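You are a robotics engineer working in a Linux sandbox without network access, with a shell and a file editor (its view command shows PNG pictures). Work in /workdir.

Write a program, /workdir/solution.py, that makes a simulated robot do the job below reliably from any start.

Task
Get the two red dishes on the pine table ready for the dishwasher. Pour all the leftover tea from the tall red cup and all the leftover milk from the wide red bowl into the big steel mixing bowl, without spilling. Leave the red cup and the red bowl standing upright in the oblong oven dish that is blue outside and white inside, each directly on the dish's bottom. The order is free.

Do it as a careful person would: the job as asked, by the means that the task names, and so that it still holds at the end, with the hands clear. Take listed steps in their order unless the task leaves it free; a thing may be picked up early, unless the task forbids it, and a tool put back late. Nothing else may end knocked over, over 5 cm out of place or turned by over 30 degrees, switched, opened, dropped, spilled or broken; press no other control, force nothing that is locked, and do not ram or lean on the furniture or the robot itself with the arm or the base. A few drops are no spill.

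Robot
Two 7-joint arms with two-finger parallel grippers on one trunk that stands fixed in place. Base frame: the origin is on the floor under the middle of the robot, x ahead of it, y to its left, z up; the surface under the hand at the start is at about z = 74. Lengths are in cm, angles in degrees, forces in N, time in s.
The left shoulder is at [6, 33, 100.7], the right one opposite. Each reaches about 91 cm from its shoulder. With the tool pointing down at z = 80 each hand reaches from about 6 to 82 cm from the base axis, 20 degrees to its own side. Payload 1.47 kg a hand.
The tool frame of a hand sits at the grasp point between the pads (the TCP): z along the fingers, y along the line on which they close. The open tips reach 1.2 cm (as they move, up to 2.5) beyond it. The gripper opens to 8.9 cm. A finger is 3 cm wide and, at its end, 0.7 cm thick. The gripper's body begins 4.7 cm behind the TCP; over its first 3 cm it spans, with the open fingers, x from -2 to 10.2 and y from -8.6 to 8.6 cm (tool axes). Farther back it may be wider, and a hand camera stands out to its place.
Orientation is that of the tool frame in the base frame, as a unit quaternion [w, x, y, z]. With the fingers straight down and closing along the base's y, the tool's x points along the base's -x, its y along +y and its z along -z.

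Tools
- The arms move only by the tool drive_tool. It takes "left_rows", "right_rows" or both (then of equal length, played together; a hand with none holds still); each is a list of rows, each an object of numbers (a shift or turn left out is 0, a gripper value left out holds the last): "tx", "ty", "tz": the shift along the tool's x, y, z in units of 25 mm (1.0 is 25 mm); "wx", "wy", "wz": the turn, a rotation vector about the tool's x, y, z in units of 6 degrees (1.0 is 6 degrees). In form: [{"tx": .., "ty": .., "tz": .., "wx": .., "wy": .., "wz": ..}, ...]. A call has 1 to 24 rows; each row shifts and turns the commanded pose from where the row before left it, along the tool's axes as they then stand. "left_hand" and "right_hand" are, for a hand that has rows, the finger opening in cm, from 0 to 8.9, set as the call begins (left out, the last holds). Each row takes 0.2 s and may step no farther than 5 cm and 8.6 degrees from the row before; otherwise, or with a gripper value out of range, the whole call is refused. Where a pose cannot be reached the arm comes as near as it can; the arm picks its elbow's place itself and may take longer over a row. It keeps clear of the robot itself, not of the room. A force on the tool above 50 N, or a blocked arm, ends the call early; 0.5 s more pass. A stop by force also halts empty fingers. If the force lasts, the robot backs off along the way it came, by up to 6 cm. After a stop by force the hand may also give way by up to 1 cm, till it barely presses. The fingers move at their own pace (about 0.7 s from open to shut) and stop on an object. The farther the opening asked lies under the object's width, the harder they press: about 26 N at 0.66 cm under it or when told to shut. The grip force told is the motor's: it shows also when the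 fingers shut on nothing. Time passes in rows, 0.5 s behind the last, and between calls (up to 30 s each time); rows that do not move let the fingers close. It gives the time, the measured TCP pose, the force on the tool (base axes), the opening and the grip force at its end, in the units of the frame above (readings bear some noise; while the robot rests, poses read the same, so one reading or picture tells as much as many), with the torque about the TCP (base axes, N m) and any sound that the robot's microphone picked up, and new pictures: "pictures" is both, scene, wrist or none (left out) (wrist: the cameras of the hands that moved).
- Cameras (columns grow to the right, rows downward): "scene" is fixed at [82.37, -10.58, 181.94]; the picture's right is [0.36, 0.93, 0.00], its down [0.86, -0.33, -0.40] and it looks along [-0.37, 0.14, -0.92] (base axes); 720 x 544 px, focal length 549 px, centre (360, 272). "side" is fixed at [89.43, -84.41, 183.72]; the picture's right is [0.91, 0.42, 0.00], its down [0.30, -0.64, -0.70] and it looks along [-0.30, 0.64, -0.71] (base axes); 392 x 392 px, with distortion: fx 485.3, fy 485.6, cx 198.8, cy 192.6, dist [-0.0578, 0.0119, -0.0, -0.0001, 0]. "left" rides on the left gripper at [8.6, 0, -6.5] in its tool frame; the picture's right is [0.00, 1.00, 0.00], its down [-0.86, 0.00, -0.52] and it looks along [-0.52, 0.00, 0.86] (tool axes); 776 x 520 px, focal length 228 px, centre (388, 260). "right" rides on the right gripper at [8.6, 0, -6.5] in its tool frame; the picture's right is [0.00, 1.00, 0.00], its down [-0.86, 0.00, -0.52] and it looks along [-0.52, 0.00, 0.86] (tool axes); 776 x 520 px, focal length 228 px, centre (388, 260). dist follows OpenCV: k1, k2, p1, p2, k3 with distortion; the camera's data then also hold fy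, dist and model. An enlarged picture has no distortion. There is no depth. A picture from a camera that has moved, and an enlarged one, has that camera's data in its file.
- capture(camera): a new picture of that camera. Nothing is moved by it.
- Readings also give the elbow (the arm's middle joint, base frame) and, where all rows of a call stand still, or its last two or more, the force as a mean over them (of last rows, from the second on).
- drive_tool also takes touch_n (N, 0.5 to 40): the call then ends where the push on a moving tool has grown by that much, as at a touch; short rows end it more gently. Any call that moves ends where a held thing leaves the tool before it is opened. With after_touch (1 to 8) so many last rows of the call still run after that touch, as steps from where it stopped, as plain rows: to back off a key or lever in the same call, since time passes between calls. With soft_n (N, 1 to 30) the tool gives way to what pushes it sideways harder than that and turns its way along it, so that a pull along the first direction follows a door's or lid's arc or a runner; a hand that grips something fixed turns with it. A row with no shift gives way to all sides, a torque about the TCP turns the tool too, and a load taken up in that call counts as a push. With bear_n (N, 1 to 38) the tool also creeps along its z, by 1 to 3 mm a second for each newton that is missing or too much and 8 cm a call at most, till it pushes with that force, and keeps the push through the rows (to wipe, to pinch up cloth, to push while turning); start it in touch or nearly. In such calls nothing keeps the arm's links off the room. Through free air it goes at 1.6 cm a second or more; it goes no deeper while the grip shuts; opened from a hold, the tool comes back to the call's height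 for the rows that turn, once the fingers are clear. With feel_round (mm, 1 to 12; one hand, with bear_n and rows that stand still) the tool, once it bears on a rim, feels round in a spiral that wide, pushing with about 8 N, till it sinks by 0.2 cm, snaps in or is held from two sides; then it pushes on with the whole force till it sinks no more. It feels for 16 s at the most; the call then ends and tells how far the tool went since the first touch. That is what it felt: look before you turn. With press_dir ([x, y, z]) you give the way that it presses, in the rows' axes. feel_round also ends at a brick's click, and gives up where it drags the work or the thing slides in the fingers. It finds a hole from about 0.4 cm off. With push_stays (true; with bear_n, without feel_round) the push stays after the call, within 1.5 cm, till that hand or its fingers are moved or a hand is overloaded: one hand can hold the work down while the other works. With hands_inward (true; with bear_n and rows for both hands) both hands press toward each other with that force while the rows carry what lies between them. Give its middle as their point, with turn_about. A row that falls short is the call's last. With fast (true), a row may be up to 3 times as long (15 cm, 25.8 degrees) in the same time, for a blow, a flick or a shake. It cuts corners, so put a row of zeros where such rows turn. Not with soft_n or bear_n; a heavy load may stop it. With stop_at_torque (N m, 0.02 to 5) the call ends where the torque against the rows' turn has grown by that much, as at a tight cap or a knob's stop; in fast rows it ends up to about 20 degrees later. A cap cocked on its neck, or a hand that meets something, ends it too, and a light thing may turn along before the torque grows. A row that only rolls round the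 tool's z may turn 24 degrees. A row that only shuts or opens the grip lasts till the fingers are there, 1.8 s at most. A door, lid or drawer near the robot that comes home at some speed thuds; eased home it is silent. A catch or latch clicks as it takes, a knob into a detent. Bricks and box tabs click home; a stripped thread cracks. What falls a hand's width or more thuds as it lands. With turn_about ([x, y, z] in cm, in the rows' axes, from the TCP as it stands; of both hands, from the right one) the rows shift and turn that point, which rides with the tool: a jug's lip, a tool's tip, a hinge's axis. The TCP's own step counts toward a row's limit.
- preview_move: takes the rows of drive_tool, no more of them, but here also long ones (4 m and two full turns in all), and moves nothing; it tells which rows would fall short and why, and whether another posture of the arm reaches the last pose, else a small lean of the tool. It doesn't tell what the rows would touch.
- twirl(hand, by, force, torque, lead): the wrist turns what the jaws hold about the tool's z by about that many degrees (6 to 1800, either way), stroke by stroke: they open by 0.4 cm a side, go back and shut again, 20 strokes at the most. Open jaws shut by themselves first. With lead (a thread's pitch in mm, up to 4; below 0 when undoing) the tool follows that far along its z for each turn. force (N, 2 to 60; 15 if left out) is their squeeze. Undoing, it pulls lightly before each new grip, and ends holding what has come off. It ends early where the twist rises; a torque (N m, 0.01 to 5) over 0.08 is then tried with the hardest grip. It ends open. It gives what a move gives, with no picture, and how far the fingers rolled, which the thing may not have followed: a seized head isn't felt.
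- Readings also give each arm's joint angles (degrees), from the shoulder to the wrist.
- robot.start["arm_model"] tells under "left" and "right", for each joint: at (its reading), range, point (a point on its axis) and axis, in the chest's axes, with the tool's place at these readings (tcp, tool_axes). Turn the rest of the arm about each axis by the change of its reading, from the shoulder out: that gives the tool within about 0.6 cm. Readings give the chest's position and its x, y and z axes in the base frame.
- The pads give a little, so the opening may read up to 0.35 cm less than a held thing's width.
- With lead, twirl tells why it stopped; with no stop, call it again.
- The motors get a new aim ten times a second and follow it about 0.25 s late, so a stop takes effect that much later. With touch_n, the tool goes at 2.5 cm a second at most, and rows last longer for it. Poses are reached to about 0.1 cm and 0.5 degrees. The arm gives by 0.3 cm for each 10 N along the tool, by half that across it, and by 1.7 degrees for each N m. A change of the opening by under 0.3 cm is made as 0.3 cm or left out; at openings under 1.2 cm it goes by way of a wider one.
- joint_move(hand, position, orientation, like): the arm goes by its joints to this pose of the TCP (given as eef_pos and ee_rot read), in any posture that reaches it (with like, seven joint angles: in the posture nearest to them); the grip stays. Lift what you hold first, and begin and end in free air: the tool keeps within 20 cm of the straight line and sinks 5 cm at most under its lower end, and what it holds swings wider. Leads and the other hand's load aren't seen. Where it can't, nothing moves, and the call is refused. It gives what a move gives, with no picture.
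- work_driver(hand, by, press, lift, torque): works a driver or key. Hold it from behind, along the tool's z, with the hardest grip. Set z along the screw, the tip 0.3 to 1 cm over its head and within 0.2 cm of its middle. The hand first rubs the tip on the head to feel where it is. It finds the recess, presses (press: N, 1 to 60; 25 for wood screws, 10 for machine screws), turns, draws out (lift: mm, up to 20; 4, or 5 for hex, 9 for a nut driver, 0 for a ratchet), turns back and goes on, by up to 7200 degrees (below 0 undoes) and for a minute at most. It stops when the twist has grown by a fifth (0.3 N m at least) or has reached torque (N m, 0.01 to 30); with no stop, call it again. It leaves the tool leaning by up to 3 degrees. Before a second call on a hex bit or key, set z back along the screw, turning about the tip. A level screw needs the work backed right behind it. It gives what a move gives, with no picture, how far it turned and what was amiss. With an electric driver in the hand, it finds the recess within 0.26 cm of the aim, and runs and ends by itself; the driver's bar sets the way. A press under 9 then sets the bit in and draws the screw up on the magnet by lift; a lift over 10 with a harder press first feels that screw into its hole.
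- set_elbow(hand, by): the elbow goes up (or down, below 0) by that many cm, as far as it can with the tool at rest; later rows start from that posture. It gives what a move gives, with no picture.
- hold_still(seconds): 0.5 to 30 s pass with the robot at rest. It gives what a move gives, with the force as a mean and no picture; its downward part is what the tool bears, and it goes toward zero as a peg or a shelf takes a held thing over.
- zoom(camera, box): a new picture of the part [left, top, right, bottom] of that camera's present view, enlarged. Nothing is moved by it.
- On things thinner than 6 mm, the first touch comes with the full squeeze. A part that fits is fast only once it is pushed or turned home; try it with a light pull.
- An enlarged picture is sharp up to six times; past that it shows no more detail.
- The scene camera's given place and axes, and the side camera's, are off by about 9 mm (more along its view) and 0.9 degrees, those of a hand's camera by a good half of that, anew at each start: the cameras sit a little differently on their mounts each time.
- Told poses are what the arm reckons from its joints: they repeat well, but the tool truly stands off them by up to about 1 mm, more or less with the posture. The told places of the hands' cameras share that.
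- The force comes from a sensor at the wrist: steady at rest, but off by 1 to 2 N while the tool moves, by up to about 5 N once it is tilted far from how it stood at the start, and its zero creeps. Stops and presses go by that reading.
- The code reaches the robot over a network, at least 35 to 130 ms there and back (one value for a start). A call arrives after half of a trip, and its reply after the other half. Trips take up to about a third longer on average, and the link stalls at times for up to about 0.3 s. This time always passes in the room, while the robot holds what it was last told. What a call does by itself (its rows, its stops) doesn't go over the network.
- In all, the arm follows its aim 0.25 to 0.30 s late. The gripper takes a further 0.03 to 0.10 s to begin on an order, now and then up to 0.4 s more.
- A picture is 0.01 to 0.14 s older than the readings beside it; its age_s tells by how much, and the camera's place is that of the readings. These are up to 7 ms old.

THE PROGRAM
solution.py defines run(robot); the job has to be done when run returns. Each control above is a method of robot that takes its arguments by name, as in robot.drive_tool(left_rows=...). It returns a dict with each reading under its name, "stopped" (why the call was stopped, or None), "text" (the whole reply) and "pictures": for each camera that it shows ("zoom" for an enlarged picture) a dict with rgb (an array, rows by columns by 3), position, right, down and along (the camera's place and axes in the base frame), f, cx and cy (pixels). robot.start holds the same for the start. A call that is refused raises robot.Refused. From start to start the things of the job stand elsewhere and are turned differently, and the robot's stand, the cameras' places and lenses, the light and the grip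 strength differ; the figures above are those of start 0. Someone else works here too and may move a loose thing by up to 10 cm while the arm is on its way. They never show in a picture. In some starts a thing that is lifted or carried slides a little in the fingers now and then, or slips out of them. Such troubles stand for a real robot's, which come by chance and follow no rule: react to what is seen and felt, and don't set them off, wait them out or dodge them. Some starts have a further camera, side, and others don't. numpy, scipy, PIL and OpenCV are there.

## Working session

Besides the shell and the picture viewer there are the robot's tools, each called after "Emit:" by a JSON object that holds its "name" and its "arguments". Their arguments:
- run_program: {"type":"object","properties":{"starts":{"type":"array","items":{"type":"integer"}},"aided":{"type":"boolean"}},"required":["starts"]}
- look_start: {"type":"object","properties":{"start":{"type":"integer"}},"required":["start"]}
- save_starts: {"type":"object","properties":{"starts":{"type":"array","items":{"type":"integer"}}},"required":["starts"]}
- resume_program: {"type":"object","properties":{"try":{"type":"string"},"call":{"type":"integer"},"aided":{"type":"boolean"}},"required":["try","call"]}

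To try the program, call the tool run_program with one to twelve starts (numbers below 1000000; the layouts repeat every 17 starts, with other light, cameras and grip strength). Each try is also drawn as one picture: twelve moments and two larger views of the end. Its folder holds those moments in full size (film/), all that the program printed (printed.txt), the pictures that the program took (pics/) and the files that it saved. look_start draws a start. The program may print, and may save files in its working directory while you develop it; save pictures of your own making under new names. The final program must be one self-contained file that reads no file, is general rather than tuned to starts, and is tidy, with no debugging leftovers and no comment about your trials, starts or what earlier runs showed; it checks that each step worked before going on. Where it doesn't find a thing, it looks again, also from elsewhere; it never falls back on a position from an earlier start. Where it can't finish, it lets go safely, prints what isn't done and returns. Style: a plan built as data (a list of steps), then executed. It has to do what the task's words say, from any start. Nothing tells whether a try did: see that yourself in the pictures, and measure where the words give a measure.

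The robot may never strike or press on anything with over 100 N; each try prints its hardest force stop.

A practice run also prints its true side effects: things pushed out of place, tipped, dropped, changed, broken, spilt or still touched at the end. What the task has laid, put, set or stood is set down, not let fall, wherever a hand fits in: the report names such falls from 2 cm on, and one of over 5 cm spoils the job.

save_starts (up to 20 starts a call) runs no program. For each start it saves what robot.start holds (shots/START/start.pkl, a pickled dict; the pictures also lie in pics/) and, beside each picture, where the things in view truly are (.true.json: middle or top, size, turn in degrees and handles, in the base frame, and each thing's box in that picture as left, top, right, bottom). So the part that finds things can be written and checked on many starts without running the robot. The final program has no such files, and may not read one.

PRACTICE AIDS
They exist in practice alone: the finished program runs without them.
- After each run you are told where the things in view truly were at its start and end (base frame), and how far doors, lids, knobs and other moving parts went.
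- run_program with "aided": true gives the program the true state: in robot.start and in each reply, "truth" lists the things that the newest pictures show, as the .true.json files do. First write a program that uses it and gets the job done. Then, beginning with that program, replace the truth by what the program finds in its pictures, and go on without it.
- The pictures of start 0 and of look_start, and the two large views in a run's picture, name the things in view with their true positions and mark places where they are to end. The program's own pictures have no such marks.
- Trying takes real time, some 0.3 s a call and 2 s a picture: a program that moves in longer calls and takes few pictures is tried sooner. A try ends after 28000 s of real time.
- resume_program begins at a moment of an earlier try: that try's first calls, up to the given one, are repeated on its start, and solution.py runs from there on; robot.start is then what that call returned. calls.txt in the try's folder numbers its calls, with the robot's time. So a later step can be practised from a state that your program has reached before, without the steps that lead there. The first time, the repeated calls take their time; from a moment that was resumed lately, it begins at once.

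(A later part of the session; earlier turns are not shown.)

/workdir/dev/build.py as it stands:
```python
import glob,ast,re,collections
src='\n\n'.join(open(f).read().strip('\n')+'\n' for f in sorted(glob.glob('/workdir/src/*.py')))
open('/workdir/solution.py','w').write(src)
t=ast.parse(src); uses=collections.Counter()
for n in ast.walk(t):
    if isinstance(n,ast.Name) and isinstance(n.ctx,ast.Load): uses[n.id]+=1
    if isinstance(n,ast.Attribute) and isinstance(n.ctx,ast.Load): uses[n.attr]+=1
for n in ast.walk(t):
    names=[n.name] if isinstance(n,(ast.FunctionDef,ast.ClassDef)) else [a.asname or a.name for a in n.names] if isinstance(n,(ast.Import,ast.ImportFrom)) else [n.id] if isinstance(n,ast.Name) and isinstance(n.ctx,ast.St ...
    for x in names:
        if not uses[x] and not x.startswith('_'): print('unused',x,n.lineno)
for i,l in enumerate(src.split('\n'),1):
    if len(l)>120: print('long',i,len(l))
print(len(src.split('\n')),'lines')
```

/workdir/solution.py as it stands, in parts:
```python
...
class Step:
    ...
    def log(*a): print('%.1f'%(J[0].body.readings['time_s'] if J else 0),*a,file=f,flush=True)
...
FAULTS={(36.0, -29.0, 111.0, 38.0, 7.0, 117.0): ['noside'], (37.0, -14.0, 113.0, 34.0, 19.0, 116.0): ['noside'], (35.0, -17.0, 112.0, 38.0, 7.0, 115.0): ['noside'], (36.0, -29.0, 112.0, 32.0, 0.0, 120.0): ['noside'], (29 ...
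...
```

Emit:
{"name": "run_program", "arguments": {"starts": [3,918365,137906,611111,64877,990893,557771,769223,658687,942227,3004,100003], "aided": true}}

```text
start 3: the program ran to its end; ended at 187 s after 88 calls; force stops 0; side effects: none; picture: runs/025_start3/film.png
truly, at the start (base frame, cm): red cup middle [34.1, -40.5, 81.3], turned 22.0 degrees; steel mixing bowl middle [71.5, -26.6, 80.2], turned -74.0 degrees; oven dish middle [34.5, 7.9, 77.0], turned 161.0 degrees; red bowl middle [63.2, 0.8, 78.5], turned 91.0 degrees
truly, at the end (base frame, cm): red cup middle [26.4, 7.9, 81.9], turned 51.0 degrees; steel mixing bowl middle [71.5, -26.6, 80.2], turned -74.0 degrees; oven dish middle [34.5, 7.9, 77.0], turned 161.0 degrees; red bowl middle [40.4, 5.8, 79.1], turned 93.0 degrees
faults ['noside']
all done

start 918365: the program ran to its end; ended at 184 s after 91 calls; force stops 0; side effects: none; picture: runs/025_start918365/film.png
truly, at the start (base frame, cm): red cup middle [32.3, -17.7, 81.3], turned -41.0 degrees; steel mixing bowl middle [81.1, -20.8, 80.2], turned -178.0 degrees; oven dish middle [34.1, 15.3, 77.0], turned 103.0 degrees; red bowl middle [66.0, 20.7, 78.5], turned -4.0 degrees
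truly, at the end (base frame, cm): red cup middle [35.0, 8.5, 81.9], turned -45.0 degrees; steel mixing bowl middle [81.1, -20.8, 80.2], turned -178.0 degrees; oven dish middle [34.1, 15.3, 77.0], turned 103.0 degrees; red bowl middle [31.8, 22.2, 79.1], turned 78.0 degrees
faults ['noside']
all done

start 137906: the program ran to its end; ended at 177 s after 85 calls; force stops 0; side effects: none; picture: runs/025_start137906/film.png
truly, at the start (base frame, cm): red cup middle [49.7, -21.7, 81.3], turned 5.0 degrees; steel mixing bowl middle [74.0, -27.0, 80.2], turned -110.0 degrees; oven dish middle [31.8, 3.7, 77.0], turned -100.0 degrees; red bowl middle [62.0, 6.4, 78.5], turned 9.0 degrees
truly, at the end (base frame, cm): red cup middle [32.7, -3.9, 81.9], turned 70.0 degrees; steel mixing bowl middle [74.0, -27.0, 80.2], turned -110.0 degrees; oven dish middle [31.8, 3.7, 77.0], turned -100.0 degrees; red bowl middle [32.8, 9.8, 79.1], turned 52.0 degrees
faults ['noside']
all done

start 611111: the program ran to its end; ended at 191 s after 86 calls; force stops 0; side effects: none; picture: runs/025_start611111/film.png
truly, at the start (base frame, cm): red cup middle [38.1, -43.0, 81.3], turned -78.0 degrees; steel mixing bowl middle [73.8, -21.3, 80.2], turned 9.0 degrees; oven dish middle [30.5, -16.3, 77.0], turned -90.0 degrees; red bowl middle [47.4, 13.4, 78.5], turned -14.0 degrees
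truly, at the end (base frame, cm): red cup middle [28.1, -24.8, 81.9], turned -35.0 degrees; steel mixing bowl middle [73.8, -21.3, 80.2], turned 9.0 degrees; oven dish middle [30.5, -16.3, 77.0], turned -90.0 degrees; red bowl middle [30.3, -10.4, 79.1], turned 35.0 degrees
faults ['noside']
all done

start 64877: the program ran to its end; ended at 170 s after 87 calls; force stops 0; side effects: none; picture: runs/025_start64877/film.png
truly, at the start (base frame, cm): red cup middle [64.6, -40.9, 81.3], turned -50.0 degrees; steel mixing bowl middle [70.0, -18.4, 80.2], turned 180.0 degrees; oven dish middle [27.9, 0.6, 77.0], turned 92.0 degrees; red bowl middle [56.7, 7.9, 78.5], turned -175.0 degrees
truly, at the end (base frame, cm): red cup middle [30.8, -7.4, 81.9], turned 59.0 degrees; steel mixing bowl middle [70.0, -18.4, 80.2], turned 180.0 degrees; oven dish middle [27.9, 0.6, 77.0], turned 92.0 degrees; red bowl middle [27.8, 5.2, 79.1], turned -139.0 degrees
faults ['noside']
all done

start 990893: the program ran to its end; ended at 181 s after 86 calls; force stops 0; side effects: none; picture: runs/025_start990893/film.png
truly, at the start (base frame, cm): red cup middle [68.8, -34.4, 81.3], turned -150.0 degrees; steel mixing bowl middle [80.4, -13.2, 80.2], turned -86.0 degrees; oven dish middle [34.4, -27.1, 77.0], turned 74.0 degrees; red bowl middle [47.9, 25.1, 78.5], turned 165.0 degrees
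truly, at the end (base frame, cm): red cup middle [34.5, -35.2, 81.9], turned -130.0 degrees; steel mixing bowl middle [80.4, -13.2, 80.2], turned -86.0 degrees; oven dish middle [34.4, -27.1, 77.0], turned 74.0 degrees; red bowl middle [35.3, -20.9, 79.1], turned -174.0 degrees
faults ['noside']
all done

start 557771: the program ran to its end; ended at 173 s after 86 calls; force stops 0; side effects: none; picture: runs/025_start557771/film.png
truly, at the start (base frame, cm): red cup middle [36.9, -24.9, 81.3], turned -83.0 degrees; steel mixing bowl middle [72.0, -5.5, 80.2], turned -131.0 degrees; oven dish middle [34.2, 20.5, 77.0], turned -94.0 degrees; red bowl middle [60.1, 22.9, 78.5], turned -7.0 degrees
truly, at the end (base frame, cm): red cup middle [35.5, 13.0, 81.9], turned -68.0 degrees; steel mixing bowl middle [72.0, -5.5, 80.2], turned -131.0 degrees; oven dish middle [34.2, 20.5, 77.0], turned -94.0 degrees; red bowl middle [34.5, 27.1, 79.1], turned 29.0 degrees
faults ['noside']
all done

start 769223: the program ran to its end; ended at 172 s after 86 calls; force stops 0; side effects: none; picture: runs/025_start769223/film.png
truly, at the start (base frame, cm): red cup middle [50.1, -16.7, 81.3], turned -104.0 degrees; steel mixing bowl middle [77.4, -23.9, 80.2], turned -106.0 degrees; oven dish middle [32.1, -8.5, 77.0], turned 88.0 degrees; red bowl middle [62.7, 5.9, 78.5], turned 178.0 degrees
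truly, at the end (base frame, cm): red cup middle [34.0, -15.5, 81.9], turned -67.0 degrees; steel mixing bowl middle [77.4, -23.9, 80.2], turned -106.0 degrees; oven dish middle [32.1, -8.5, 77.0], turned 88.0 degrees; red bowl middle [32.0, -2.4, 79.1], turned -133.0 degrees
faults ['noside']
all done

start 658687: the program ran to its end; ended at 176 s after 89 calls; force stops 0; side effects: none; picture: runs/025_start658687/film.png
truly, at the start (base frame, cm): red cup middle [64.6, -40.9, 81.3], turned -50.0 degrees; steel mixing bowl middle [70.0, -18.4, 80.2], turned 180.0 degrees; oven dish middle [27.9, 0.6, 77.0], turned 92.0 degrees; red bowl middle [56.7, 7.9, 78.5], turned -175.0 degrees
truly, at the end (base frame, cm): red cup middle [29.7, -6.6, 81.9], turned 46.0 degrees; steel mixing bowl middle [70.0, -18.4, 80.2], turned 180.0 degrees; oven dish middle [27.9, 0.6, 77.0], turned 92.0 degrees; red bowl middle [27.0, 6.1, 79.1], turned -140.0 degrees
faults ['noside']
all done

start 942227: the program ran to its end; ended at 207 s after 105 calls; force stops 0; side effects: none; picture: runs/025_start942227/film.png
truly, at the start (base frame, cm): red cup middle [49.7, -21.7, 81.3], turned 5.0 degrees; steel mixing bowl middle [74.0, -27.0, 80.2], turned -110.0 degrees; oven dish middle [31.8, 3.7, 77.0], turned -100.0 degrees; red bowl middle [62.0, 6.4, 78.5], turned 9.0 degrees
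truly, at the end (base frame, cm): red cup middle [33.3, -3.4, 81.9], turned 71.0 degrees; steel mixing bowl middle [74.0, -27.0, 80.2], turned -110.0 degrees; oven dish middle [31.8, 3.7, 77.0], turned -100.0 degrees; red bowl middle [33.4, 10.3, 79.1], turned 45.0 degrees
faults ['noside', 'slipcup']
empty gap 0.0 21.3
take the red cup: the red cup is not between the right fingers
all done

start 3004: the program ran to its end; ended at 193 s after 95 calls; force stops 0; side effects: none; picture: runs/025_start3004/film.png
truly, at the start (base frame, cm): red cup middle [38.1, -43.0, 81.3], turned -78.0 degrees; steel mixing bowl middle [73.8, -21.3, 80.2], turned 9.0 degrees; oven dish middle [30.5, -16.3, 77.0], turned -90.0 degrees; red bowl middle [47.4, 13.4, 78.5], turned -14.0 degrees; sponge middle [65.5, 17.7, 75.6]
truly, at the end (base frame, cm): red cup middle [33.0, -23.5, 81.9], turned -16.0 degrees; steel mixing bowl middle [73.8, -21.3, 80.2], turned 9.0 degrees; oven dish middle [30.5, -16.3, 77.0], turned -90.0 degrees; red bowl middle [30.6, -9.8, 79.1], turned 33.0 degrees
faults ['ghostcup']
take the red cup: the red cup has been moved
all done

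start 100003: the program ran to its end; ended at 182 s after 91 calls; force stops 0; side effects: none; picture: runs/025_start100003/film.png
truly, at the start (base frame, cm): red cup middle [39.1, -38.7, 81.3], turned 150.0 degrees; steel mixing bowl middle [78.4, -20.8, 80.2], turned 174.0 degrees; oven dish middle [44.9, -15.6, 77.0], turned 1.0 degrees; red bowl middle [44.6, 16.1, 78.5], turned 87.0 degrees
truly, at the end (base frame, cm): red cup middle [37.3, -18.0, 81.9], turned 177.0 degrees; steel mixing bowl middle [78.4, -20.8, 80.2], turned 174.0 degrees; oven dish middle [44.9, -15.6, 77.0], turned 1.0 degrees; red bowl middle [51.5, -14.9, 79.1], turned 37.0 degrees
faults ['ghostbowl', 'noside']
take the red bowl: the red bowl has been moved
all done
```

```bash
cd /workdir && python dev/build.py && python dev/s.py runs/025_start* | cut -c1-260; echo; head -30 runs/025_start3/log.txt | cut -c1-170; echo; grep -n "dish" runs/025_start611111/log.txt runs/025_start64877/log.txt | cut -c1-150
```

```text
unused run 1301
1318 lines
025_start100003 bl- br3.5 bl- br3.5 cl9.4 cr5.1 | Fbr0.6 Fbs0.5 Fcr0.5 Fdo0.2 Hb0.4 Hc0.2 Wbr0.7 Wcr0.3 | slid {'bowl': (0.2, 0.6), 'cup': (0.1, 0.2)} low []
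025_start137906 bl- br3.3 cl7.6 cr3.6 | Fbr0.5 Fbs0.5 Fcr0.3 Fdo0.7 Hb0.3 Hc0.1 Wbr0.4 Wcr0.1 | slid {'bowl': (0.1, 1.4), 'cup': (-0.8, 0.0)} low []
025_start3 bl7.9 br3.5 cl8. cr7.3 | Fbr0.3 Fbs0.4 Fcr0.3 Fdo0.4 Hb0.4 Hc0.2 Wbr0.6 Wcr0.2 | slid {'bowl': (0.2, 0.4), 'cup': (0.0, 0.1)} low []
025_start3004 bl7. br3.5 cl7.9pitch 35 cr6.4 cl8.4pitch 35 cr5.5 | Fbr0.6 Fbs0.9 Fcr0.4 Fdo0.4 Hb0.5 Hc0.3 Wbr1.3 Wcr0.4 | slid {'bowl': (0.5, 0.6), 'cup': (0.1, 0.1)} low []
025_start557771 bl3.7 br3.3 cl4.7 cr4.4 | Fbr0.7 Fbs1.1 Fcr1.4 Fdo0.9 Hb0.3 Hc0.2 Wbr0.4 Wcr0.2 | slid {'bowl': (0.2, 0.3), 'cup': (-0.2, -0.1)} low []
025_start611111 bl6.5 br3.5 cl7.9pitch 35 cr6.3pitch 35 | Fbr0.9 Fbs1.4 Fcr0.5 Fdo0.8 Hb0.5 Hc0.8 Wbr0.5 Wcr0.3 | slid {'bowl': (0.4, 0.6), 'cup': (-0.1, 0.1)} low []
025_start64877 bl4.9 br3.4 cl- cr3.6 | Fbr1.6 Fbs0.9 Fcr1.4 Fdo1.9 Hb0.4 Hc0.1 Wbr0.3 Wcr0.2 Wdo0.2 | slid {'bowl': (0.0, 0.3), 'cup': (-0.1, -0.0)} low ['169.3:Wdo0.11']
025_start658687 bl4.3 br3.5 cl- cr3.6 | Fbr0.7 Fbs1.1 Fcr1.0 Fdo1.2 Hb0.4 Hc0.3 Wbr0.9 Wcr0.4 Wdo0.8 | slid {'bowl': (0.4, 1.0), 'cup': (0.9, 1.8)} low ['35.2:Wbr0.49']
025_start769223 bl- br3.4 cl10.3 cr4.5 | Fbr0.3 Fbs0.2 Fcr1.6 Fdo0.5 Hb0.4 Hc0.1 Wbr0.5 Wcr0.2 | slid {'bowl': (0.2, 0.4), 'cup': (-0.1, -0.1)} low []
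025_start918365 bl- br3.8 cl14.8 cr4.5 | Fbr0.6 Fbs1.0 Fcr1.1 Fdo0.7 Hb0.5 Hc0.2 Wbr0.7 Wcr0.3 | slid {'bowl': (0.7, 0.9), 'cup': (-0.1, 0.1)} low ['91.7:Wcr-0.01']
025_start942227 bl- br3.3 cl8.3 cr3.6 cl9.1 cr3.6 | Fbr1.0 Fbs0.8 Fcr0.8 Fdo1.1 Hb0.4 Hc0.1 Wbr0.3 Wcr0.1 Wdo0.6 | slid {'bowl': (-0.0, 0.3), 'cup': (-0.3, -0.0)} low []
       119.7 TRUEMOVE red cup [49.7, -21.7, 81.3] [49.7, -21.7, 82.8] 0 5.0
       120.9 TRUEMOVE red cup [49.7, -21.7, 82.8] [49.4, -21.4, 81.3] 0 15.0
025_start990893 bl7.2 br3.5 cl- cr5.4 | Fbr1.7 Fbs1.3 Fcr1.1 Fdo0.6 Hb0.4 Hc0.1 Wbr0.4 Wcr0.1 | slid {'bowl': (0.2, 1.0), 'cup': (-1.3, -0.0)} low []

0.0   see scene steel bowl 0.92 [ 71.3 -26.7] err [-0.2 -0.1] 
0.0   see scene oven dish 0.86 [34.2  7.9] err [-0.3  0. ] 
0.0   see scene red bowl 0.84 [63.2  0.6] err [-0.  -0.2] 
0.0   see scene red cup 0.26 [ 38.2 -36.7] err [4.1 3.8] 
0.0   see scene red cup 0.59 [ 34.2 -40.4] err [0.1 0.1] 
0.0 clutter [[59.625, 38.125, 6.759858191164943], [66.36111111111111, 24.305555555555557, 6.287596955675868], [82.28571428571429, 12.392857142857142, 6.864621343570998]]
0.0   see scene red bowl 0.83 [63.2  0.5] err [ 0.  -0.3] 
0.0   see scene oven dish 0.86 [34.2  7.9] err [-0.3  0. ] 
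0.0   see scene steel bowl 0.91 [ 71.3 -26.7] err [-0.2 -0.1] 
0.0 plan left red bowl [7.9 7.9 8.  8. ] pitch 62
0.0 plan right red bowl [3.5 3.5 3.5 3.5] pitch 62
25.5 joint l [ 26.4  68.5 112.7] F [ 0.1 -0.2  0.1] gap 8.88  [-59. -12.  -1. 104.   0.  88.  -0.]
28.6 joint r [ 55.2   2.7 102.9] F [-0.1 -0.3  0.1] gap 8.88  [ 46.  14.  -3.  96. -27.  57. -19.]
30.0 drive r [ 55.2   2.6 103. ] F [ 0.2 -0.1  0.3] gap 4.0  
30.0   see scene steel bowl 0.91 [ 71.3 -26.7] err [-0.2 -0.1] 
30.0   see scene oven dish 0.29 [34.2  7.9] err [-0.3  0. ] 
30.0   see scene red cup 0.94 [ 34.  -40.4] err [-0.1  0.1] 
30.0   see right red bowl 0.80 [63.   0.8] err [-0.2  0. ] 
33.8 drive r [55.   2.9 86.8] F [-0.3 -0.5  0. ] gap 4.0  
33.8   see right red bowl 0.79 [63.   0.8] err [-0.2  0. ] 
35.8 drive r [58.1  2.1 81. ] F [-0.1 -0.2  0.4] gap 4.0  
35.8   see right red bowl 0.58 [62.6  1. ] err [-0.6  0.2] 
37.4 drive r [58.   2.1 81. ] F [-0.2 -0.4  0.1] gap 0.59  
40.1 drive r [57.9  2.3 98. ] F [-0.4  0.1 -1.1] gap 0.59  
40.1   held red bowl 0.68 slid [-0.  -0.1  0.2] lean 2 z 91.1 err [-0.1  0.1 -0.2] 2
45.2 drive r [ 60.6 -28.3  98.2] F [ 0.  -0.1 -1.1] gap 0.59  
45.2   see scene steel bowl 0.94 [ 71.1 -26.8] err [-0.4 -0.2] 
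45.2   see scene oven dish 0.81 [34.2  7.9] err [-0.3 -0. ] 
45.2   see scene red cup 0.13 [ 33.8 -39.5] err [-0.3  1. ] 
45.2   held red bowl 0.74 slid [ 0.1 -0.1  0.3] lean 1 z 91.0 err [-0.1  0.2 -0.1] 1

runs/025_start611111/log.txt:2:0.0   see scene oven dish 0.59 [ 30.3 -16.1] err [-0.2  0.2] 
runs/025_start611111/log.txt:7:0.0   see scene oven dish 0.59 [ 30.3 -16.1] err [-0.2  0.2] 
runs/025_start611111/log.txt:15:20.1   see scene oven dish 0.84 [ 30.3 -16.1] err [-0.2  0.2] 
runs/025_start611111/log.txt:27:36.9   see scene oven dish 0.67 [ 30.3 -16.9] err [-0.2 -0.6] 
runs/025_start611111/log.txt:47:72.1   see scene oven dish 0.69 [ 30.2 -16.9] err [-0.3 -0.6] 
runs/025_start611111/log.txt:57:89.1   see scene oven dish 0.56 [ 30.2 -16.9] err [-0.3 -0.6] 
runs/025_start611111/log.txt:64:120.6   see scene oven dish 0.64 [ 30.2 -16.9] err [-0.3 -0.6] 
runs/025_start611111/log.txt:76:137.9   see scene oven dish 0.52 [ 30.1 -17. ] err [-0.4 -0.7] 
runs/025_start611111/log.txt:95:171.1   see scene oven dish 0.50 [ 30.2 -17. ] err [-0.3 -0.7] 
runs/025_start611111/log.txt:105:190.4   see scene oven dish 0.46 [ 30.2 -16.9] err [-0.3 -0.6] 
runs/025_start64877/log.txt:2:0.0   see scene oven dish 0.52 [28.2 -0.4] err [ 0.3 -1. ] 
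runs/025_start64877/log.txt:7:0.0   see scene oven dish 0.52 [28.2 -0.4] err [ 0.3 -1. ] 
runs/025_start64877/log.txt:15:22.8   see scene oven dish 0.42 [28.3 -1.3] err [ 0.4 -1.9] 
runs/025_start64877/log.txt:27:38.2   see scene oven dish 0.58 [28.2 -1.3] err [ 0.3 -1.9] 
runs/025_start64877/log.txt:47:72.8   see scene oven dish 0.73 [28.2 -0.4] err [ 0.3 -1. ] 
runs/025_start64877/log.txt:57:89.4   see scene oven dish 0.53 [28.2 -0.4] err [ 0.3 -1. ] 
runs/025_start64877/log.txt:64:103.3   see scene oven dish 0.50 [28.1 -0.4] err [ 0.2 -1. ] 
runs/025_start64877/log.txt:76:119.6   see scene oven dish 0.49 [28.1 -0.4] err [ 0.2 -1. ] 
runs/025_start64877/log.txt:94:149.4   see scene oven dish 0.46 [28.2 -1.3] err [ 0.3 -1.9] 
runs/025_start64877/log.txt:104:169.3   see scene oven dish 0.43 [28.2 -1.3] err [ 0.3 -1.9] 
runs/025_start64877/log.txt:107:169.3   see left oven dish 0.51 [27.7  0.5] err [-0.2 -0.1] 
runs/025_start64877/log.txt:108:169.3   see right oven dish 0.11 [28.7 -1.3] err [ 0.8 -1.9] 
```

```bash
cd /workdir && grep -c "FAULTS\|truth\|log.txt" solution.py; md5sum solution.py; diff dev/solution_24of24.py solution.py; python -c "
s=[7013,58321,120776,183540,262917,341208,429655,517302,604981,733150,846729,971404]
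print(sorted(x%17 for x in s))"
```

```text
0
05fb2d7641fa17e2c2af1461dc06e8c2  solution.py
87c87
< THINGS = (STEEL, DISH, BOWL, CUP)
---
> THINGS = (STEEL, DISH, BOWL, CUP)  # in the order in which they are looked for, the plainest first
109a110,112
>         """Note where a thing stands. One that was missing may have passed for clutter."""
>         if thing not in self.poses:
>             self.clutter = [(x, y, r) for x, y, r in self.clutter if length(at[:2, 3] - (x, y)) > r]
922a926,944
> def single_out(thing, picture, poses):
>     """The picture without the other red vessels, which hide the thing, run into it or pass for it."""
>     return picture.without(carry_all(at, other.rings(24) * 1.1) for other, at in poses.items()
>                            if other is not thing and other.colour == "red")
> 
> 
> def align(picture, closer):
>     """Shift a picture's camera so that it sees the things where the closer pictures do."""
>     poses = {}
>     for thing in THINGS:
>         at, support = single_out(thing, picture, poses).find(thing)
>         if support > SEEN:
>             poses[thing] = at
>     pairs = [(at, *near.find(thing, at, 5)) for thing, at in poses.items() for near in closer]
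>     offsets = [(close - at)[:3, 3] for at, close, support in pairs if support > GLIMPSED]
>     if offsets:
>         picture.camera.shift = np.median(offsets, 0)
> 
> 
944c966
<         """Find everything in the first pictures, having set the fixed cameras right by those of the hands."""
---
>         """Set the fixed cameras right, find one thing after the other, and note what else is on the table."""
946,953c968,973
<         for name in self.fixed:
<             found = [(thing, *pictures[name].find(thing)) for thing in THINGS]
<             pairs = [(at, *pictures[hand.name].find(thing, at, 5))
<                      for thing, at, support in found if support > SEEN for hand in self.hands]
<             offsets = [(close - at)[:3, 3] for at, close, support in pairs if support > SURE]
<             if offsets:
<                 self.cameras[name].shift = np.median(offsets, 0)
<         self.update(THINGS, [pictures[name] for name in self.fixed])
---
>         fixed = [pictures[name] for name in self.fixed]
>         for picture in fixed:
>             align(picture, [pictures[hand.name] for hand in self.hands])
>         missing = [thing for thing in THINGS if self.update([thing], fixed)]
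>         with suppress(Trouble):
>             self.search(missing)
956,960d975
<     def single_out(self, thing, picture):
<         """The picture without the other red vessels, which hide the thing or run into it."""
<         return picture.without(carry_all(at, other.rings(24) * 1.1) for other, at in self.world.poses.items()
<                                if other is not thing and other.colour == "red")
< 
963c978
<         old, picture = self.world.poses.get(thing), self.single_out(thing, picture)
---
>         old, picture = self.world.poses.get(thing), single_out(thing, picture, self.world.poses)
1012c1027
<         picture = self.single_out(grip.vessel, next(self.pictures([hand.name])))
---
>         picture = single_out(grip.vessel, next(self.pictures([hand.name])), self.world.poses)
[1, 2, 7, 8, 8, 8, 9, 9, 10, 11, 12, 14]
```

Emit:
{"name": "run_program", "arguments": {"starts": [7013,58321,120776,183540,262917,341208,429655,517302,604981,733150,846729,971404], "aided": false}}

```text
start 7013: the program ran to its end; ended at 172 s after 86 calls; force stops 0; side effects: none; picture: runs/026_start7013/film.png
truly, at the start (base frame, cm): red cup middle [39.1, -38.7, 81.3], turned 150.0 degrees; steel mixing bowl middle [78.4, -20.8, 80.2], turned 173.0 degrees; oven dish middle [44.9, -15.6, 77.0], turned 1.0 degrees; red bowl middle [44.6, 16.1, 78.5], turned 87.0 degrees
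truly, at the end (base frame, cm): red cup middle [37.1, -18.1, 81.9], turned 175.0 degrees; steel mixing bowl middle [78.4, -20.8, 80.2], turned 173.0 degrees; oven dish middle [44.9, -15.6, 77.0], turned 1.0 degrees; red bowl middle [50.8, -13.2, 79.1], turned 58.0 degrees
all done

start 58321: the program ran to its end; ended at 166 s after 91 calls; force stops 0; side effects: none; picture: runs/026_start58321/film.png
truly, at the start (base frame, cm): red cup middle [75.7, -33.2, 81.3], turned 110.0 degrees; steel mixing bowl middle [81.3, -11.7, 80.2], turned 4.0 degrees; oven dish middle [43.2, -4.4, 77.0], turned -82.0 degrees; red bowl middle [64.4, 29.0, 78.5], turned 118.0 degrees
truly, at the end (base frame, cm): red cup middle [43.4, -12.0, 81.9], turned -179.0 degrees; steel mixing bowl middle [81.3, -11.7, 80.2], turned 4.0 degrees; oven dish middle [43.2, -4.4, 77.0], turned -82.0 degrees; red bowl middle [41.8, 1.6, 79.1], turned 84.0 degrees
all done

start 120776: the program ran to its end; ended at 179 s after 93 calls; force stops 0; side effects: none; picture: runs/026_start120776/film.png
truly, at the start (base frame, cm): red cup middle [32.3, -17.7, 81.3], turned -41.0 degrees; steel mixing bowl middle [81.1, -20.8, 80.2], turned -178.0 degrees; oven dish middle [34.1, 15.3, 77.0], turned 103.0 degrees; red bowl middle [66.0, 20.7, 78.5], turned -4.0 degrees
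truly, at the end (base frame, cm): red cup middle [35.3, 8.6, 81.9], turned -39.0 degrees; steel mixing bowl middle [81.1, -20.8, 80.2], turned -178.0 degrees; oven dish middle [34.1, 15.3, 77.0], turned 103.0 degrees; red bowl middle [32.2, 22.0, 79.1], turned 84.0 degrees
all done

start 183540: the program ran to its end; ended at 187 s after 96 calls; force stops 0; side effects: none; picture: runs/026_start183540/film.png
truly, at the start (base frame, cm): red cup middle [32.3, -17.7, 81.3], turned -41.0 degrees; steel mixing bowl middle [81.1, -20.8, 80.2], turned -178.0 degrees; oven dish middle [34.1, 15.3, 77.0], turned 103.0 degrees; red bowl middle [66.0, 20.7, 78.5], turned -4.0 degrees
truly, at the end (base frame, cm): red cup middle [35.7, 8.0, 81.9], turned -46.0 degrees; steel mixing bowl middle [81.1, -20.8, 80.2], turned -178.0 degrees; oven dish middle [34.1, 15.3, 77.0], turned 103.0 degrees; red bowl middle [32.6, 21.4, 79.1], turned 75.0 degrees
all done

start 262917: the program ran to its end; ended at 182 s after 93 calls; force stops 0; side effects: none; picture: runs/026_start262917/film.png
truly, at the start (base frame, cm): red cup middle [38.1, -43.0, 81.3], turned -78.0 degrees; steel mixing bowl middle [73.8, -21.3, 80.2], turned 9.0 degrees; oven dish middle [30.5, -16.3, 77.0], turned -90.0 degrees; red bowl middle [47.4, 13.4, 78.5], turned -14.0 degrees
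truly, at the end (base frame, cm): red cup middle [32.5, -23.7, 81.9], turned -16.0 degrees; steel mixing bowl middle [73.8, -21.3, 80.2], turned 9.0 degrees; oven dish middle [30.5, -16.3, 77.0], turned -90.0 degrees; red bowl middle [30.0, -9.8, 79.1], turned 32.0 degrees
all done

start 341208: the program ran to its end; ended at 171 s after 87 calls; force stops 0; side effects: none; picture: runs/026_start341208/film.png
truly, at the start (base frame, cm): red cup middle [36.9, -24.9, 81.3], turned -83.0 degrees; steel mixing bowl middle [72.0, -5.5, 80.2], turned -131.0 degrees; oven dish middle [34.2, 20.5, 77.0], turned -94.0 degrees; red bowl middle [60.1, 22.9, 78.5], turned -7.0 degrees
truly, at the end (base frame, cm): red cup middle [36.1, 13.4, 81.9], turned -71.0 degrees; steel mixing bowl middle [72.0, -5.5, 80.2], turned -131.0 degrees; oven dish middle [34.2, 20.5, 77.0], turned -94.0 degrees; red bowl middle [34.9, 27.2, 79.1], turned 14.0 degrees
all done

start 429655: the program ran to its end; ended at 182 s after 95 calls; force stops 0; side effects: none; picture: runs/026_start429655/film.png
truly, at the start (base frame, cm): red cup middle [68.8, -34.4, 81.3], turned -150.0 degrees; steel mixing bowl middle [80.4, -13.2, 80.2], turned -86.0 degrees; oven dish middle [34.4, -27.1, 77.0], turned 74.0 degrees; red bowl middle [47.9, 25.1, 78.5], turned 165.0 degrees
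truly, at the end (base frame, cm): red cup middle [34.6, -35.0, 81.9], turned -132.0 degrees; steel mixing bowl middle [80.4, -13.2, 80.2], turned -86.0 degrees; oven dish middle [34.4, -27.1, 77.0], turned 74.0 degrees; red bowl middle [36.1, -21.0, 79.1], turned -173.0 degrees
all done

start 517302: the program ran to its end; ended at 169 s after 88 calls; force stops 0; side effects: none; picture: runs/026_start517302/film.png
truly, at the start (base frame, cm): red cup middle [39.1, -38.7, 81.3], turned 150.0 degrees; steel mixing bowl middle [78.4, -20.8, 80.2], turned 173.0 degrees; oven dish middle [44.9, -15.6, 77.0], turned 1.0 degrees; red bowl middle [44.6, 16.1, 78.5], turned 87.0 degrees
truly, at the end (base frame, cm): red cup middle [37.4, -18.4, 81.9], turned -166.0 degrees; steel mixing bowl middle [78.4, -20.8, 80.2], turned 173.0 degrees; oven dish middle [44.9, -15.6, 77.0], turned 1.0 degrees; red bowl middle [51.0, -13.3, 79.1], turned 78.0 degrees
all done

start 604981: the program ran to its end; ended at 171 s after 88 calls; force stops 0; side effects: none; picture: runs/026_start604981/film.png
truly, at the start (base frame, cm): red cup middle [49.7, -21.7, 81.3], turned 5.0 degrees; steel mixing bowl middle [74.0, -27.0, 80.2], turned -110.0 degrees; oven dish middle [31.8, 3.7, 77.0], turned -100.0 degrees; red bowl middle [62.0, 6.4, 78.5], turned 9.0 degrees
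truly, at the end (base frame, cm): red cup middle [32.8, -4.0, 81.9], turned 70.0 degrees; steel mixing bowl middle [74.0, -27.0, 80.2], turned -110.0 degrees; oven dish middle [31.8, 3.7, 77.0], turned -100.0 degrees; red bowl middle [32.9, 10.1, 79.1], turned 47.0 degrees
all done

start 733150: the program ran to its end; ended at 186 s after 94 calls; force stops 0; side effects: none; picture: runs/026_start733150/film.png
truly, at the start (base frame, cm): red cup middle [32.3, -17.7, 81.3], turned -41.0 degrees; steel mixing bowl middle [81.1, -20.8, 80.2], turned -178.0 degrees; oven dish middle [34.1, 15.3, 77.0], turned 103.0 degrees; red bowl middle [66.0, 20.7, 78.5], turned -4.0 degrees
truly, at the end (base frame, cm): red cup middle [37.6, 8.9, 81.9], turned -21.0 degrees; steel mixing bowl middle [81.1, -20.8, 80.2], turned -178.0 degrees; oven dish middle [34.1, 15.3, 77.0], turned 103.0 degrees; red bowl middle [31.9, 21.8, 79.1], turned 79.0 degrees
all done

start 846729: the program ran to its end; ended at 173 s after 91 calls; force stops 0; side effects: none; picture: runs/026_start846729/film.png
truly, at the start (base frame, cm): red cup middle [56.5, -43.2, 81.3], turned 173.0 degrees; steel mixing bowl middle [77.6, -18.4, 80.2], turned -89.0 degrees; oven dish middle [35.5, -16.0, 77.0], turned -90.0 degrees; red bowl middle [56.1, -3.6, 78.5], turned -176.0 degrees
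truly, at the end (base frame, cm): red cup middle [37.4, -23.5, 81.9], turned -118.0 degrees; steel mixing bowl middle [77.6, -18.4, 80.2], turned -89.0 degrees; oven dish middle [35.5, -16.0, 77.0], turned -90.0 degrees; red bowl middle [34.8, -9.9, 79.1], turned -105.0 degrees
all done

start 971404: the program ran to its end; ended at 172 s after 90 calls; force stops 0; side effects: none; picture: runs/026_start971404/film.png
truly, at the start (base frame, cm): red cup middle [50.1, -16.7, 81.3], turned -104.0 degrees; steel mixing bowl middle [77.4, -23.9, 80.2], turned -106.0 degrees; oven dish middle [32.1, -8.5, 77.0], turned 88.0 degrees; red bowl middle [62.7, 5.9, 78.5], turned 178.0 degrees
truly, at the end (base frame, cm): red cup middle [34.3, -16.3, 81.9], turned -73.0 degrees; steel mixing bowl middle [77.4, -23.9, 80.2], turned -106.0 degrees; oven dish middle [32.1, -8.5, 77.0], turned 88.0 degrees; red bowl middle [32.4, -2.5, 79.1], turned -137.0 degrees
all done
```

```bash
cd /workdir && python dev/endcheck.py 026 0 6 pics/v1.png; python dev/endcheck.py 026 6 12 pics/v2.png; python -c "
s=[17*k+r for k,r in zip((611,4207,9133,15021,22340,28877,35102,41990,47311,52008,55555,58000),(0,3,4,5,6,13,15,16,3,4,0,15))]
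print(s)"
```

```text
[10387, 71522, 155265, 255362, 379786, 490922, 596749, 713846, 804290, 884140, 944435, 986015]
```

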